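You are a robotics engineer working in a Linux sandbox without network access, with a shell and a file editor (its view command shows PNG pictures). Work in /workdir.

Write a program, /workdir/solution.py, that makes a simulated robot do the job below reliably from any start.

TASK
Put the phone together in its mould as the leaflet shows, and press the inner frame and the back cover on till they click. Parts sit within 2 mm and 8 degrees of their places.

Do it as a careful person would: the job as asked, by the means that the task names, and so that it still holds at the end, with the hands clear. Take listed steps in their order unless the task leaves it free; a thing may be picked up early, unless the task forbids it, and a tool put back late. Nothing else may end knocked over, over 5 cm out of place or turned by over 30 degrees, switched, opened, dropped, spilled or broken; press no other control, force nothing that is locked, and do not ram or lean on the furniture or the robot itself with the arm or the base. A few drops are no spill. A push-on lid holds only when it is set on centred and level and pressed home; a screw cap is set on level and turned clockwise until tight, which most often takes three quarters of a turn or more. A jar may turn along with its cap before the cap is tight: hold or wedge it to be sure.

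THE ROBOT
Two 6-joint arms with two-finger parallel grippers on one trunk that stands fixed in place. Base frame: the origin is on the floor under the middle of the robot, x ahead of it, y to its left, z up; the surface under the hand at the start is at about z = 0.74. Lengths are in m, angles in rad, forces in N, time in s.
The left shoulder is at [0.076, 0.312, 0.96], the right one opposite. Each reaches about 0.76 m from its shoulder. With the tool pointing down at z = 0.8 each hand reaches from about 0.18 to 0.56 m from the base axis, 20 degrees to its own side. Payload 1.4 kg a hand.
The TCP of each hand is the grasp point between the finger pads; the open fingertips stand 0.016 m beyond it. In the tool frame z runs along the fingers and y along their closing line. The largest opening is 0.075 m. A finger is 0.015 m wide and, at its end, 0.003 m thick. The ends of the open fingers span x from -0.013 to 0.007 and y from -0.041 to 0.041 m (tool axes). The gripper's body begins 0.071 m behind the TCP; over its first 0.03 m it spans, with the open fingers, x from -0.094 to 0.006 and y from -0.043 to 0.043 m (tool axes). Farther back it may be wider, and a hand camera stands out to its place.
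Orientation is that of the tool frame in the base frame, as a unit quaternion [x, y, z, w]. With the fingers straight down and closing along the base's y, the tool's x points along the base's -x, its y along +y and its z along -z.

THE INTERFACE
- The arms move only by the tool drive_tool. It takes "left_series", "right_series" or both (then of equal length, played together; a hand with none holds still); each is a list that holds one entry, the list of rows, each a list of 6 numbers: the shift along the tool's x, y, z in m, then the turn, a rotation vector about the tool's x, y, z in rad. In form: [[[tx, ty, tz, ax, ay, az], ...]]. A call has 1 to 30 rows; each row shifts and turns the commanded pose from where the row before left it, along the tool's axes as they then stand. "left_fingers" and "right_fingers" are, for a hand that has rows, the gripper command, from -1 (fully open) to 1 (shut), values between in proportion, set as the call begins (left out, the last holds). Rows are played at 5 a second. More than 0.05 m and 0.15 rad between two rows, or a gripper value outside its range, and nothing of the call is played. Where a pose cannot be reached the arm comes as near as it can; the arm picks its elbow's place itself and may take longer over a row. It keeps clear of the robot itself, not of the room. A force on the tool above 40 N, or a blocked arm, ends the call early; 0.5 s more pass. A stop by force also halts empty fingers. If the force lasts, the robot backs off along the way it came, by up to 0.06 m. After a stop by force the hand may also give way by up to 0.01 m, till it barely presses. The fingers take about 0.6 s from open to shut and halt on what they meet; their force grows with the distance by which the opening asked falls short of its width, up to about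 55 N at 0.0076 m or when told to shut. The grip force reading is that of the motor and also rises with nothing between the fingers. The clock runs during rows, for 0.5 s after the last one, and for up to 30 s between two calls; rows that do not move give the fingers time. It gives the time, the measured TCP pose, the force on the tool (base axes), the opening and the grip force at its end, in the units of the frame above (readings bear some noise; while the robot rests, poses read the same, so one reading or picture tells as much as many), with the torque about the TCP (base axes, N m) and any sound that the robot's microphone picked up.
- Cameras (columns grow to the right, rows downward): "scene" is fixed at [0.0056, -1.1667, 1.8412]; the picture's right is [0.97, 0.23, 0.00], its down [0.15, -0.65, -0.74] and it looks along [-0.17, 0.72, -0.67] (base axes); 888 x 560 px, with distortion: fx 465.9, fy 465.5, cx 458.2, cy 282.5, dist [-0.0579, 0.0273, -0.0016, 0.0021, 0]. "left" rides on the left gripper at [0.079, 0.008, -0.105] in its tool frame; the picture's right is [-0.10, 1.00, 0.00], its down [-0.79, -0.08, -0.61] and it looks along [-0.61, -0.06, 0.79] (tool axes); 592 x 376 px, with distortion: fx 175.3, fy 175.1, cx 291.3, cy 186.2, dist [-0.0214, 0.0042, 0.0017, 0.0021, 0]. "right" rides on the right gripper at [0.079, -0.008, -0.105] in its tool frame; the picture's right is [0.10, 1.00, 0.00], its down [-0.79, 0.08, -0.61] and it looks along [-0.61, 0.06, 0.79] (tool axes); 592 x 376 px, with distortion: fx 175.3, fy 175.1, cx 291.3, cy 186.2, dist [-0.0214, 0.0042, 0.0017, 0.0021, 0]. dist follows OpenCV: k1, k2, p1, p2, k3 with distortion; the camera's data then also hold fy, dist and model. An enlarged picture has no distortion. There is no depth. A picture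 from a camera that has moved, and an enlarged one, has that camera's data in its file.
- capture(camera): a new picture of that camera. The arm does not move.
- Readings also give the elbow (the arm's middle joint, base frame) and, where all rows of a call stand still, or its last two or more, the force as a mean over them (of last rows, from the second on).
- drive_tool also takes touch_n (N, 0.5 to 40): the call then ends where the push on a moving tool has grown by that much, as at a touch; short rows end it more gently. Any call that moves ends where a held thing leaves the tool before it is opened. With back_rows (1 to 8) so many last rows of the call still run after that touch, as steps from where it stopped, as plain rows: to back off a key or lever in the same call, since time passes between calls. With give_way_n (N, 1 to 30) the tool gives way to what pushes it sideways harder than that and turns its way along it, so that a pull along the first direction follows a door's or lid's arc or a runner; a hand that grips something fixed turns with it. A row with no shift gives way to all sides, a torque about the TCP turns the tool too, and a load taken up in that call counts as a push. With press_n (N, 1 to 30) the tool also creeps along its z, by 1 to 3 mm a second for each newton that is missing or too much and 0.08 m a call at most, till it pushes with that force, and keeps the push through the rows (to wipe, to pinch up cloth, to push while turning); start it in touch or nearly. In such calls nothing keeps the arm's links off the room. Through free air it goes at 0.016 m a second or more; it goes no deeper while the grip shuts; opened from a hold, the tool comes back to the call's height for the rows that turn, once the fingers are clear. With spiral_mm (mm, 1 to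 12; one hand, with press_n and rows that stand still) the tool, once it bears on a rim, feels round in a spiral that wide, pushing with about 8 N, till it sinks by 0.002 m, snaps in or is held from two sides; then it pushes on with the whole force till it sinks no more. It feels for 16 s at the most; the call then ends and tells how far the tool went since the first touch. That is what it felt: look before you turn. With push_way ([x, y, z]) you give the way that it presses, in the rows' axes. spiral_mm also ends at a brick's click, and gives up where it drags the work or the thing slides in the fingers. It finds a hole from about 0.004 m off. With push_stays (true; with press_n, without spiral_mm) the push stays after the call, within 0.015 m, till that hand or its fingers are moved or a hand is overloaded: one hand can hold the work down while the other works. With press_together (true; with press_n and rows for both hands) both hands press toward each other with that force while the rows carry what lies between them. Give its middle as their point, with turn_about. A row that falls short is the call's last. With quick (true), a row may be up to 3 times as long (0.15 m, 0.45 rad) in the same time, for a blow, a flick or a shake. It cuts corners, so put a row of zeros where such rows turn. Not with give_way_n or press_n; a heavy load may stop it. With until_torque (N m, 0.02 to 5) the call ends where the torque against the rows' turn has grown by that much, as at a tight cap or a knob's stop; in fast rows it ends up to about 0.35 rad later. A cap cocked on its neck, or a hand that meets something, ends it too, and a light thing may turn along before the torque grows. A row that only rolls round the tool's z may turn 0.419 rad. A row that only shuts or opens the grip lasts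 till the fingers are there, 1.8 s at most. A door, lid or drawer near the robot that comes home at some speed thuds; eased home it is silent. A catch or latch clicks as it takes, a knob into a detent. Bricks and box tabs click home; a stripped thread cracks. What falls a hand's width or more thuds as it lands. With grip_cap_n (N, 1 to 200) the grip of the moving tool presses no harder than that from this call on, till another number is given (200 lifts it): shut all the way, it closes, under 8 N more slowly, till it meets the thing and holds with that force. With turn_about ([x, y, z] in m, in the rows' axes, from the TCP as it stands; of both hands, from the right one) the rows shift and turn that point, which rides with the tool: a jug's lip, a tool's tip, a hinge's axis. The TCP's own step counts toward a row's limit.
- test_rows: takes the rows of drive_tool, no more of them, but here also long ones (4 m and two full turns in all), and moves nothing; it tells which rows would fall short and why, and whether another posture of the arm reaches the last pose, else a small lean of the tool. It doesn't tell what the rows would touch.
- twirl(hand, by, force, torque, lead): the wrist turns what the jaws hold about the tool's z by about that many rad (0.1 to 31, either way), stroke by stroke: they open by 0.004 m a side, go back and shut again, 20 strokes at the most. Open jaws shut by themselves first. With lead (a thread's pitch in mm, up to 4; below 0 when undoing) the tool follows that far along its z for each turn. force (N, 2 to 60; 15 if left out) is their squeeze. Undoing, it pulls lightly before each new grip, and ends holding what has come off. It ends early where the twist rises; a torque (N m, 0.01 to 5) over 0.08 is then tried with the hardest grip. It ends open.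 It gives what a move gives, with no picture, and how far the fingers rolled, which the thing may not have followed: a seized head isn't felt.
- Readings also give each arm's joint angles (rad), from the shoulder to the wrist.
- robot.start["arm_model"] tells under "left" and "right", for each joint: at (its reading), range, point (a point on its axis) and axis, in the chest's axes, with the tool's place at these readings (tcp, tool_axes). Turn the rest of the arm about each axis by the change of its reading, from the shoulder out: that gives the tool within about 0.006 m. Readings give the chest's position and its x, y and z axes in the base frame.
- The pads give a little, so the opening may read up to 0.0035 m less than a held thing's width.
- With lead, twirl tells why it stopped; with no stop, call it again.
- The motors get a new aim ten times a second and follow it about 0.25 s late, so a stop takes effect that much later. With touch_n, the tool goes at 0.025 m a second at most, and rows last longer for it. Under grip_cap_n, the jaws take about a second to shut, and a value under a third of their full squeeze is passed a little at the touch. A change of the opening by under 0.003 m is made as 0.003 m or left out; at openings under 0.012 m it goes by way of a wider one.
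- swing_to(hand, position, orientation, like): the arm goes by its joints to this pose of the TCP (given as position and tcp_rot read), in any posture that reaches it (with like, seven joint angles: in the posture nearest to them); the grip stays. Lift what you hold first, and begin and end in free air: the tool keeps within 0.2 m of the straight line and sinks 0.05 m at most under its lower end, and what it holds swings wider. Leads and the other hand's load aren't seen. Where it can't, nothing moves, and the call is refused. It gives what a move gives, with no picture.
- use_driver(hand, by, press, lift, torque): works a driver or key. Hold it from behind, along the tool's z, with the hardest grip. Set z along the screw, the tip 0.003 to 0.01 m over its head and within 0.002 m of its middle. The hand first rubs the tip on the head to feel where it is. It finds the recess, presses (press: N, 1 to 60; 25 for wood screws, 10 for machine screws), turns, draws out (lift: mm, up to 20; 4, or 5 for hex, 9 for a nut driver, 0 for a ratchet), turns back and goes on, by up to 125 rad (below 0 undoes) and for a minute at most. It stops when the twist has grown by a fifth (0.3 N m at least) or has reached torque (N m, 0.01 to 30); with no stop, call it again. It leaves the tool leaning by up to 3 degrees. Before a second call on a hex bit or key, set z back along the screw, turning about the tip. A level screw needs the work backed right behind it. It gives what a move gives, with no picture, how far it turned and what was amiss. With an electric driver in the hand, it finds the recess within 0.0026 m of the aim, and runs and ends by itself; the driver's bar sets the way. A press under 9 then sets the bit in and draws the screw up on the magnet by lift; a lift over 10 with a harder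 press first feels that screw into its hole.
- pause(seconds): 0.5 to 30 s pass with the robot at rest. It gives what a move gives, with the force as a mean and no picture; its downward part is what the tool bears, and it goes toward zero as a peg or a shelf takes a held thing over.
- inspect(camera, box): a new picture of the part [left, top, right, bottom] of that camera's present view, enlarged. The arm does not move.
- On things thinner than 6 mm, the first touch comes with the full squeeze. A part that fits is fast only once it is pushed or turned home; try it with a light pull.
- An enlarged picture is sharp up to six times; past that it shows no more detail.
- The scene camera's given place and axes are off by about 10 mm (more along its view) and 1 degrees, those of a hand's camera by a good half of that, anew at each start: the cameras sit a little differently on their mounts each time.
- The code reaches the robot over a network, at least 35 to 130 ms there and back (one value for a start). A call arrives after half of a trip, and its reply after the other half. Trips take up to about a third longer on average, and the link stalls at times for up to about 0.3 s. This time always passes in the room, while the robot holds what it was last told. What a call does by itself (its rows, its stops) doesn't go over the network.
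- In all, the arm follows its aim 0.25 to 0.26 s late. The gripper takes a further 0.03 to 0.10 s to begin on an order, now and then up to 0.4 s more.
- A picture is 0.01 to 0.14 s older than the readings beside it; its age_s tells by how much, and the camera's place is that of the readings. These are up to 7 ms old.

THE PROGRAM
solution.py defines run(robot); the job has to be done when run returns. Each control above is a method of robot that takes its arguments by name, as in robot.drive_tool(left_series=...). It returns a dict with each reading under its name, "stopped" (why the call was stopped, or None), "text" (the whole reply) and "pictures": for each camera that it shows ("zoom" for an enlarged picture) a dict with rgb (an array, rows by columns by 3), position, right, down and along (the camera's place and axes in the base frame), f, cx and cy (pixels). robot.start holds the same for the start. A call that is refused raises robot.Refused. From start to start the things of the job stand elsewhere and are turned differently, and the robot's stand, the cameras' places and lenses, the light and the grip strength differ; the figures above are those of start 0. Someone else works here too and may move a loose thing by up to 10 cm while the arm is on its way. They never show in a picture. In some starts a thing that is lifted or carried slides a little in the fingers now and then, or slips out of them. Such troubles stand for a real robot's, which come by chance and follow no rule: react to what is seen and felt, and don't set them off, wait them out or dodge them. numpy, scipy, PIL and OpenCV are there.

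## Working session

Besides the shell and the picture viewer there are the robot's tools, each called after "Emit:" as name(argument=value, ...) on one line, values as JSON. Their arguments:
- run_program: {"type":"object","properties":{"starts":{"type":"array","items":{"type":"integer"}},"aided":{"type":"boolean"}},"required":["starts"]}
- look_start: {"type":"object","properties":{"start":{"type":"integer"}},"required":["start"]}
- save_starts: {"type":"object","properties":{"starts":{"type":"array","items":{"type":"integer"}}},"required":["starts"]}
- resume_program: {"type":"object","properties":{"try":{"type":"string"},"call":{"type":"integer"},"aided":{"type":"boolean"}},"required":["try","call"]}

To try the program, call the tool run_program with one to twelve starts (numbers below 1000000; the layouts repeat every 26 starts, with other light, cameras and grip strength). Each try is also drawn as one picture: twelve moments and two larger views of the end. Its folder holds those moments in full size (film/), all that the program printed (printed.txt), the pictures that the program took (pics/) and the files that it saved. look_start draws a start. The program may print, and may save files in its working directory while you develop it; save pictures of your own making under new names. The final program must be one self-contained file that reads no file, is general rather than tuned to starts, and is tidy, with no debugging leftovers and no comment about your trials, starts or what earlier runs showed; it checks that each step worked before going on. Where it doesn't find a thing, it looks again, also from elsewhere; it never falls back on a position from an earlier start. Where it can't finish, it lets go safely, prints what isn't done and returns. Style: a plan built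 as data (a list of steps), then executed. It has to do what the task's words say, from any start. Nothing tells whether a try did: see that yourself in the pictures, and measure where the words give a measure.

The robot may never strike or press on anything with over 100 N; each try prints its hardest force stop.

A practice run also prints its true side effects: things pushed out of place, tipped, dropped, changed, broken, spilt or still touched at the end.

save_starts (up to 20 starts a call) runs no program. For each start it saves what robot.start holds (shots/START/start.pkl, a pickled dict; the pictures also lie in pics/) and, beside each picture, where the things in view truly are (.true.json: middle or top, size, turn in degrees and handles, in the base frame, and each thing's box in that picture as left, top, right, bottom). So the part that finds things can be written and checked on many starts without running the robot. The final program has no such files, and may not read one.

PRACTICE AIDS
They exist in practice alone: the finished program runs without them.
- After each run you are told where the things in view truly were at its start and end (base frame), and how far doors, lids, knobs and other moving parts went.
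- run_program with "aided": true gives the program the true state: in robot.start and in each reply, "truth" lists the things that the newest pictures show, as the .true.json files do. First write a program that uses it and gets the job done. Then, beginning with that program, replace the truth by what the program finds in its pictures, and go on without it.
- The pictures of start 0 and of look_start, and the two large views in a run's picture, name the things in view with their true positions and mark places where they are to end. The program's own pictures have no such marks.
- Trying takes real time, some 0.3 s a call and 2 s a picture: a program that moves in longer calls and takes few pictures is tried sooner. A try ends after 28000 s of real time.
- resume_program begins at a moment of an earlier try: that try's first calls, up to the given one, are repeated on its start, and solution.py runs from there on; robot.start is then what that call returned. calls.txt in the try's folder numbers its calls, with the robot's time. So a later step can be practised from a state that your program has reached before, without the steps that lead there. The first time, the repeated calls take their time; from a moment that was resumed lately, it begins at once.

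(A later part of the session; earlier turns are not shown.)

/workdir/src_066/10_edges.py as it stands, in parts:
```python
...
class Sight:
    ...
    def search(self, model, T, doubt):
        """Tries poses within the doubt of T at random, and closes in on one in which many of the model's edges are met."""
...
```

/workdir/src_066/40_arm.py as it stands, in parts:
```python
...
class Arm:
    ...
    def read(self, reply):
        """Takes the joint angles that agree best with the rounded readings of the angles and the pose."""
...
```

View /workdir/pics/b.png

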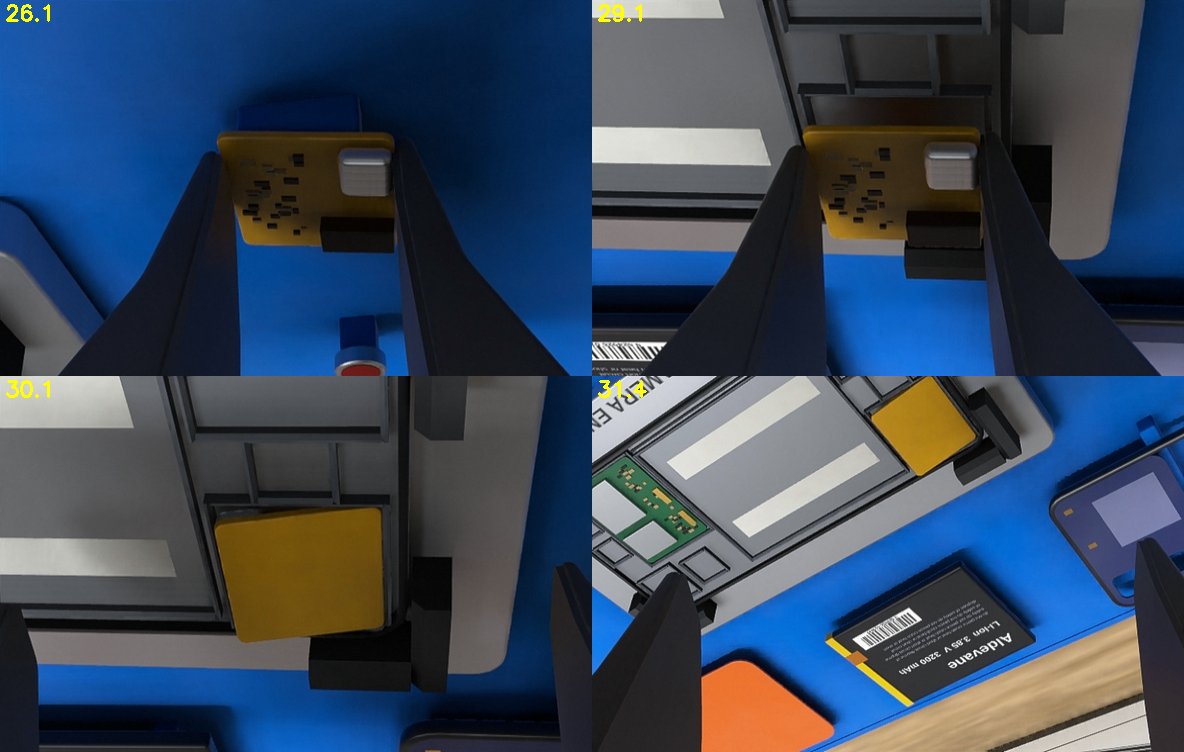

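View /workdir/pics/a.png

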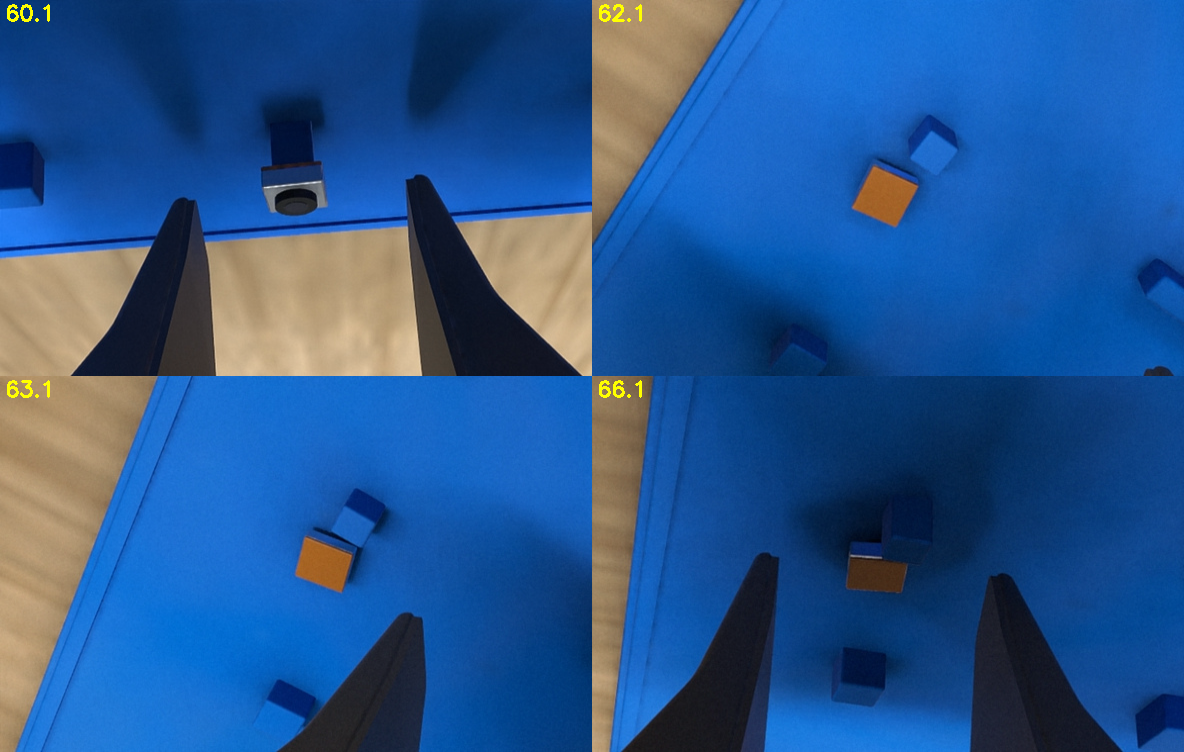

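```bash
cd /workdir && cat > dev/picks.py <<'E'
import sys,re,glob,numpy as np
rows=[]
for r in sorted(sum((glob.glob(f'/workdir/runs/{p}*') for p in sys.argv[1:]),[])):
    try: L=open(r+'/log.txt').read().split('\n')
    except: continue
    cur=None
    for l in L:
        v=lambda s:[float(x) for x in s.split()]
        m=re.search(r'^PICK (.*) (left|right) spot \[(.*?)\] roll/pitch \[(.*?)\] elbows \((.*?)\)',l)
        if m: cur=dict(run=r.split('/')[-1],part=m[1],spot=v(m[3]),pitch=-v(m[4])[1],el=v(m[5]),ev=[]);rows.append(cur)
        if not cur: continue
        m=re.search(r'CLOSED at \[(.*?)\] opening (\S+) of (\S+) kick \[(.*?)\]',l)
        if m: cur.update(at=v(m[1]),op=float(m[2])-float(m[3]),kick=v(m[4]))
        m=re.search(r'IN HAND \[(.*?)\]',l)
        if m: cur['ih']=v(m[1])
        m=re.search(r'RELEASE .*? \[(.*?)\] spare (\S+)',l)
        if m and 'rel' not in cur: cur['rel']=v(m[1]);cur['spare']=float(m[2])
        m=re.search(r'^     kick \[(.*?)\]',l)
        if m and 'rk' not in cur: cur['rk']=v(m[1])
        m=re.search(r'OFFSET .*? \[(.*?)\]',l)
        if m and 'off' not in cur and 'rel' in cur: cur['off']=v(m[1])
        if 'COAX' in l: cur['ev'].append('coax')
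        if l.startswith('TROUBLE'): cur['ev'].append(l[8:50])
        if l.startswith('STATE') : cur=None
if __name__=='__main__':
    for name in ['logic board','charging board','large camera','small camera','earpiece','selfie camera','motor','loudspeaker']:
        R=[r for r in rows if r['part']==name and 'at' in r]
        k=np.array([r['kick'] for r in R]);n=np.linalg.norm(k,axis=1)
        ih=np.array([r['ih'] for r in R if 'ih' in r]); rel=np.array([r['rel'][2] for r in R if 'rel' in r])
        print(name,len(R),'pitch',np.percentile([r['pitch'] for r in R],[10,50,90]),'kick',np.percentile(n,[50,90,100]).round(1),'ih z',np.percentile(ih[:,2],[5,50,95]).round(1),'tilt rms',np.sqrt((ih[:,3:5]**2).mean(0)).round(1),'rel',np.percentile(rel,[10,50,90]).round(1),'spare2 %.0f%%'%(100*np.mean([r['spare']==2 for r in R if 'spare' in r])))
        for r in R:
            if r['ev'] or np.linalg.norm(r['kick'])>2.2:
                print('    ',r['run'],'p',r['pitch'],'el',r['el'],'sp',r['spot'][:3],'at',r['at'][:3],'kick',r['kick'],'ih',r.get('ih',[0]*6)[2:5],'rel',r.get('rel',[0]*3)[:3],r.get('spare'),r.get('rk'),'off',r.get('off',[0]*3)[:3],r['ev'][:2])
E
python3 dev/picks.py 065 066 069 080
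```

```text
logic board 47 pitch [ 0.  6. 15.] kick [0.5 1.5 3.1] ih z [-1.1 -0.6  0.3] tilt rms [2.2 0.4] rel [3.2 4.  4.9] spare2 93%
     066_start279 p 12.0 el [1.09, 1.26] sp [0.0, 0.0, -0.35] at [0.01, -0.52, 0.11] kick [-0.2, -0.9, -1.2] ih [0, 0, 0] rel [0, 0, 0] None None off [0, 0, 0] ['the fingers have a poor hold on the logic ']
     069_start318 p 18.0 el [0.9, 1.21] sp [0.0, 0.0, -0.35] at [0.06, 0.31, -0.03] kick [-1.2, -0.2, -2.9] ih [0, 0, 0] rel [0, 0, 0] None None off [0, 0, 0] ['the fingers have a poor hold on the logic ']
     069_start332 p 15.0 el [1.66, 0.97] sp [0.0, 0.0, -0.35] at [-0.13, -0.05, 0.19] kick [-0.8, -1.7, -1.6] ih [-1.21, -0.68, 0.52] rel [-0.08, 0.16, 3.56] 2.0 [-0.0, -0.1, -0.0] off [-0.01, -0.13, -0.08] []
     080_start352 p 0.0 el [1.78, 1.3] sp [0.0, 0.0, -0.8] at [-0.11, -0.93, 0.43] kick [-0.2, -0.0, 0.0] ih [0.04, 1.17, 0.58] rel [2.82, -1.01, 24.89] 4.0 [0.3, 0.3, 0.3] off [0, 0, 0] ['the right arm was stopped: stopped in row ']
charging board 45 pitch [ 0.  6. 15.] kick [0.6 1.2 1.8] ih z [-1.4 -0.7  0.3] tilt rms [3.3 1.2] rel [3.5 4.4 6.2] spare2 38%
     065_start220 p 0.0 el [2.24, 1.74] sp [-0.0, -11.2, -0.25] at [-0.12, 0.73, 0.19] kick [0.6, 1.1, -0.2] ih [0.09, -4.6, 1.04] rel [-0.43, 0.02, 4.6] 2.0 [0.2, -0.2, -0.1] off [-0.73, -0.09, 0.4] ['coax']
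     066_start261 p 6.0 el [1.83, 1.19] sp [-0.0, -11.2, -0.25] at [0.2, 0.26, 0.13] kick [0.3, -0.5, -0.3] ih [-0.97, -6.15, 0.96] rel [0.4, -0.08, 5.77] 8.0 [-0.7, 0.5, -0.2] off [0, 0, 0] ['the mould is not where it was c 127', 'the things on the mat are not where they w']
     066_start278 p 6.0 el [1.87, 1.31] sp [9.6, 0.0, -0.25] at [-0.01, -1.0, -0.35] kick [0.1, 0.2, -0.1] ih [-0.93, 1.12, 1.08] rel [-0.55, 0.25, 4.24] 2.0 [0.5, -0.1, -0.1] off [1.4, 0.26, 0.82] ['coax']
     066_start285 p 12.0 el [1.81, 1.08] sp [-0.0, -11.2, -0.25] at [0.56, -0.32, -0.47] kick [-1.2, 0.4, -0.3] ih [-0.87, 2.88, 1.07] rel [0.45, 0.27, 3.95] 2.0 [-0.4, -0.5, -0.4] off [0.42, 1.2, 0.17] ['coax']
     069_start321 p 15.0 el [1.77, 1.05] sp [-0.0, -11.2, -0.25] at [1.48, -0.15, 0.39] kick [0.7, 0.0, 0.2] ih [-0.09, 3.31, 0.93] rel [0.2, 0.12, 3.53] 5.0 [1.1, -0.3, -0.2] off [-0.06, -0.12, 0.11] ['coax']
     080_start347 p 15.0 el [1.76, 1.05] sp [-0.0, -11.2, -0.7] at [-0.54, -0.15, 0.08] kick [-0.1, 0.3, -0.3] ih [-0.23, -0.4, 1.39] rel [-0.26, 0.08, 4.63] 8.0 [-0.1, -0.4, 0.3] off [-0.1, -0.13, 0.27] ['coax']
     080_start352 p 21.0 el [1.85, 1.18] sp [-0.0, -8.4, -0.7] at [0.61, 0.65, -0.46] kick [0.3, 0.5, -0.0] ih [-0.9, -5.54, 1.14] rel [-0.06, -0.17, 6.14] 2.0 [1.9, 0.1, 0.6] off [0, 0, 0] ['the charging board is not where it was c 1']
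     080_start355 p 6.0 el [1.82, 1.14] sp [-0.0, -11.2, -0.7] at [0.0, -0.71, 0.02] kick [0.6, -0.5, -0.3] ih [-0.92, -1.06, 0.45] rel [0.35, 0.13, 4.21] 8.0 [2.5, -0.0, 0.4] off [1.47, 0.37, 0.91] ['coax']
     080_start358 p 9.0 el [1.77, 1.11] sp [-0.0, -11.2, -0.7] at [-0.15, 0.02, 0.47] kick [0.6, 0.1, 0.2] ih [0.3, 1.69, 1.21] rel [0.04, 0.44, 3.88] 2.0 [0.7, 0.3, 0.0] off [0.06, 0.15, 0.1] ['coax']
     080_start362 p 12.0 el [1.82, 1.1] sp [-0.0, -11.2, -0.7] at [0.3, 0.18, -0.19] kick [-0.6, 0.6, -0.2] ih [-0.08, -3.64, 1.67] rel [-0.19, -0.58, 3.77] 8.0 [0.7, -1.4, -0.4] off [-0.29, 0.15, 0.18] ['coax']
large camera 44 pitch [ 0.   9.  31.2] kick [0.2 0.6 1.2] ih z [-1.1 -0.4  0.3] tilt rms [1.5 0.8] rel [2. 3. 4.] spare2 100%
     080_start358 p 24.0 el [1.25, 0.91] sp [0.0, 0.0, 0.43] at [-0.01, -0.11, -0.17] kick [-0.7, -0.3, -0.3] ih [-1.02, -1.39, 0.37] rel [0.44, -0.03, 3.97] 2.0 [-0.3, -0.2, -0.4] off [1.37, -1.39, -0.05] ['coax']
small camera 44 pitch [ 0.  18.  35.1] kick [0.2 0.5 1.4] ih z [-1.8 -0.7  0.1] tilt rms [2.  1.2] rel [2.2 2.9 3.8] spare2 100%
     065_start227 p 33.0 el [0.97, 1.61] sp [0.0, 0.0, 0.3] at [0.29, -1.38, 0.64] kick [-0.3, 0.1, -0.1] ih [0.09, -0.38, 1.03] rel [0.16, -0.1, 2.94] 2.0 [0.1, -0.1, -0.1] off [0, 0, 0] ['the small camera is not where it was c 221']
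     066_start279 p 36.0 el [1.1, 1.69] sp [0.0, 0.0, 0.3] at [-1.01, -0.26, 0.38] kick [-0.1, 0.1, 0.1] ih [0.52, 0.07, 0.6] rel [-0.4, 0.57, 2.59] 2.0 [0.3, -0.1, -0.1] off [0, 0, 0] ['the small camera is not where it was c 326']
     069_start318 p 30.0 el [1.69, 0.92] sp [0.0, 0.0, 0.3] at [-0.14, -0.83, 0.29] kick [0.5, 0.2, -0.0] ih [-1.12, -4.35, 0.49] rel [0.17, -0.23, 3.68] 2.0 [-0.9, 0.4, 0.3] off [0, 0, 0] ['the small camera is not where it was c 281']
     080_start357 p 36.0 el [1.09, 1.69] sp [0.0, 0.0, 0.3] at [-0.04, 0.9, -0.22] kick [-0.1, 0.2, 0.0] ih [0.08, -0.29, 0.73] rel [0.43, -0.34, 2.92] 2.0 [1.0, -0.7, -0.4] off [-0.97, 1.0, 1.03] ['coax']
     080_start361 p 21.0 el [1.15, 1.82] sp [0.0, 0.0, 0.3] at [1.04, 0.5, -0.59] kick [-1.0, -0.4, -0.9] ih [-1.53, 5.03, 1.45] rel [-0.2, 0.39, 3.91] 2.0 [0.4, -0.8, -0.7] off [0.85, -0.11, 0.44] ['coax']
earpiece 44 pitch [ 0.  9. 21.] kick [0.2 0.5 0.7] ih z [-1.3 -0.5  0.4] tilt rms [1.5 1.1] rel [2.4 3.6 8.4] spare2 91%
     066_start279 p 24.0 el [1.21, 1.4] sp [0.0, 0.0, 0.45] at [0.09, -0.5, -0.45] kick [0.1, -0.1, -0.1] ih [-0.41, 0.6, -0.68] rel [0.07, 0.22, 2.95] 2.0 [-0.7, 1.3, 0.1] off [0.54, 0.29, 0.47] ['coax', 'coax']
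     069_start315 p 21.0 el [1.45, 1.89] sp [0.0, 0.0, 0.45] at [-0.4, -0.1, 0.23] kick [-0.1, 0.5, 0.0] ih [-0.93, -2.52, 1.25] rel [-0.22, -0.45, 3.69] 2.0 [-0.2, 0.1, -0.2] off [0.63, 0.07, 0.53] ['coax']
selfie camera 49 pitch [ 3. 15. 30.] kick [0.2 0.6 6.4] ih z [-2.4 -0.8  0.2] tilt rms [1.4 2.3] rel [2.5 3.4 4.8] spare2 100%
     065_start226 p 21.0 el [0.96, 1.32] sp [0.0, 0.0, -0.05] at [-0.36, -0.55, -0.27] kick [2.5, 3.2, 4.9] ih [0, 0, 0] rel [0, 0, 0] None None off [0, 0, 0] ['the fingers did not shut on the selfie cam']
     066_start270 p 3.0 el [1.82, 1.13] sp [0.0, 0.0, -0.05] at [0.99, -0.43, -0.12] kick [-0.2, -0.1, 0.1] ih [-1.57, -1.68, -0.93] rel [0.18, 0.5, 5.66] 2.0 [-0.2, 0.4, 0.3] off [-0.62, 0.42, 0.82] ['coax']
     066_start273 p 3.0 el [1.88, 1.21] sp [0.0, 0.0, -0.05] at [0.94, -0.34, 0.28] kick [0.6, -0.2, -0.2] ih [-0.51, -0.36, 0.07] rel [-0.27, -0.56, 3.17] 2.0 [-0.2, -0.3, -0.2] off [-0.18, 0.01, 0.47] ['coax']
     066_start278 p 27.0 el [1.14, 1.4] sp [0.0, 0.0, -0.05] at [0.62, 0.19, 0.07] kick [-0.3, 0.2, -0.0] ih [-1.1, 3.38, 0.75] rel [-0.51, -0.06, 2.91] 2.0 [0.2, -0.0, -0.2] off [0.1, 0.19, 1.01] ['coax']
     066_start279 p 33.0 el [1.21, 1.39] sp [0.0, 0.0, -0.05] at [0.38, -0.08, 0.07] kick [0.1, -0.0, -0.1] ih [0.18, 0.26, 2.62] rel [-0.03, 0.09, 3.37] 2.0 [0.0, -0.1, -0.1] off [-0.02, 0.14, 0.92] ['coax']
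     066_start281 p 15.0 el [1.72, 0.98] sp [0.0, 0.0, -0.05] at [-0.28, -0.65, -0.76] kick [0.4, -0.5, -0.6] ih [-3.03, 1.63, 1.85] rel [0.34, -0.22, 5.28] 2.0 [0.1, 0.1, -0.4] off [1.05, -0.32, 1.04] ['coax']
     069_start321 p 3.0 el [1.78, 1.33] sp [0.0, 0.0, -0.05] at [-0.31, -0.7, -0.53] kick [0.1, 0.3, -0.1] ih [-1.32, -0.81, -0.17] rel [-0.54, -0.32, 3.74] 2.0 [0.3, 0.3, -0.2] off [-1.37, 0.01, 0.97] ['coax']
     069_start330 p 30.0 el [1.21, 1.44] sp [0.0, 0.0, -0.05] at [0.29, -0.62, 0.2] kick [-0.2, 0.3, 0.1] ih [-0.86, -1.64, 2.57] rel [-0.69, 0.41, 3.04] 2.0 [-0.1, 0.1, -0.2] off [0.14, 0.42, 0.63] ['coax']
     069_start332 p 15.0 el [1.62, 0.96] sp [0.0, 0.0, -0.05] at [1.12, -1.0, 0.45] kick [0.0, -0.1, -0.0] ih [-1.76, -2.34, 0.98] rel [0.46, -0.21, 4.55] 2.0 [-0.5, -0.3, 0.2] off [-0.72, -0.1, 0.45] ['coax']
     080_start357 p 33.0 el [1.19, 1.38] sp [0.0, 0.0, -0.05] at [-0.26, 0.45, 0.62] kick [2.5, 2.0, 4.1] ih [0, 0, 0] rel [0, 0, 0] None None off [0, 0, 0] ['the fingers did not shut on the selfie cam']
     080_start357 p 27.0 el [1.78, 0.92] sp [0.0, 0.0, -0.05] at [0.44, 1.37, 0.31] kick [0.0, 0.0, 0.0] ih [0, 0, 0] rel [0, 0, 0] None None off [0, 0, 0] ['the fingers did not shut on the selfie cam']
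     080_start357 p 27.0 el [1.78, 0.92] sp [0.0, 0.0, -0.05] at [0.56, -0.64, 0.19] kick [-0.2, -0.1, 0.0] ih [0, 0, 0] rel [0, 0, 0] None None off [0, 0, 0] ['the fingers did not shut on the selfie cam']
     080_start357 p 30.0 el [1.2, 1.6] sp [0.0, 0.0, 1.15] at [0.24, -0.01, -0.29] kick [0.1, -0.0, -0.1] ih [0, 0, 0] rel [0, 0, 0] None None off [0, 0, 0] ['the fingers did not shut on the selfie cam']
     080_start357 p 30.0 el [1.19, 1.6] sp [0.0, 0.0, 1.15] at [0.58, 0.9, -0.45] kick [0.0, 0.0, -0.2] ih [0, 0, 0] rel [0, 0, 0] None None off [0, 0, 0] ['the fingers did not shut on the selfie cam']
motor 43 pitch [ 0.  9. 12.] kick [0.2 0.6 1.1] ih z [-1.5 -0.5  0.2] tilt rms [2.3 1.3] rel [2.2 2.8 3.5] spare2 49%
     065_start228 p 12.0 el [1.45, 1.28] sp [0.0, 0.0, 0.45] at [-0.87, 0.61, 0.16] kick [0.0, 0.0, 0.0] ih [-0.33, -2.3, -2.49] rel [-0.42, -0.19, 2.6] 8.0 [0.5, 0.7, -0.1] off [-0.04, 1.91, -0.17] ['coax']
loudspeaker 43 pitch [6. 6. 6.] kick [0.6 1.1 1.6] ih z [-0.6  0.2  0.8] tilt rms [1. 1.] rel [2.4 3.1 4.7] spare2 26%
     069_start318 p 6.0 el [1.76, 1.33] sp [12.0, 0.0, 0.45] at [-0.09, -1.19, -0.46] kick [0.9, -0.4, -0.5] ih [-0.41, 0.57, 1.22] rel [-0.06, 0.32, 2.82] 2.0 [0.2, -1.0, -1.2] off [0, 0, 0] ['the left arm was stopped: stopped in row 2']
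     069_start331 p 6.0 el [1.79, 1.47] sp [12.0, 0.0, 0.45] at [-0.22, -0.4, 0.47] kick [0.6, 0.6, -0.3] ih [0.52, 0.04, 0.58] rel [-0.47, -0.13, 2.61] 5.0 [0.0, 0.0, -0.2] off [-1.62, -0.1, 0.9] ['coax']
```

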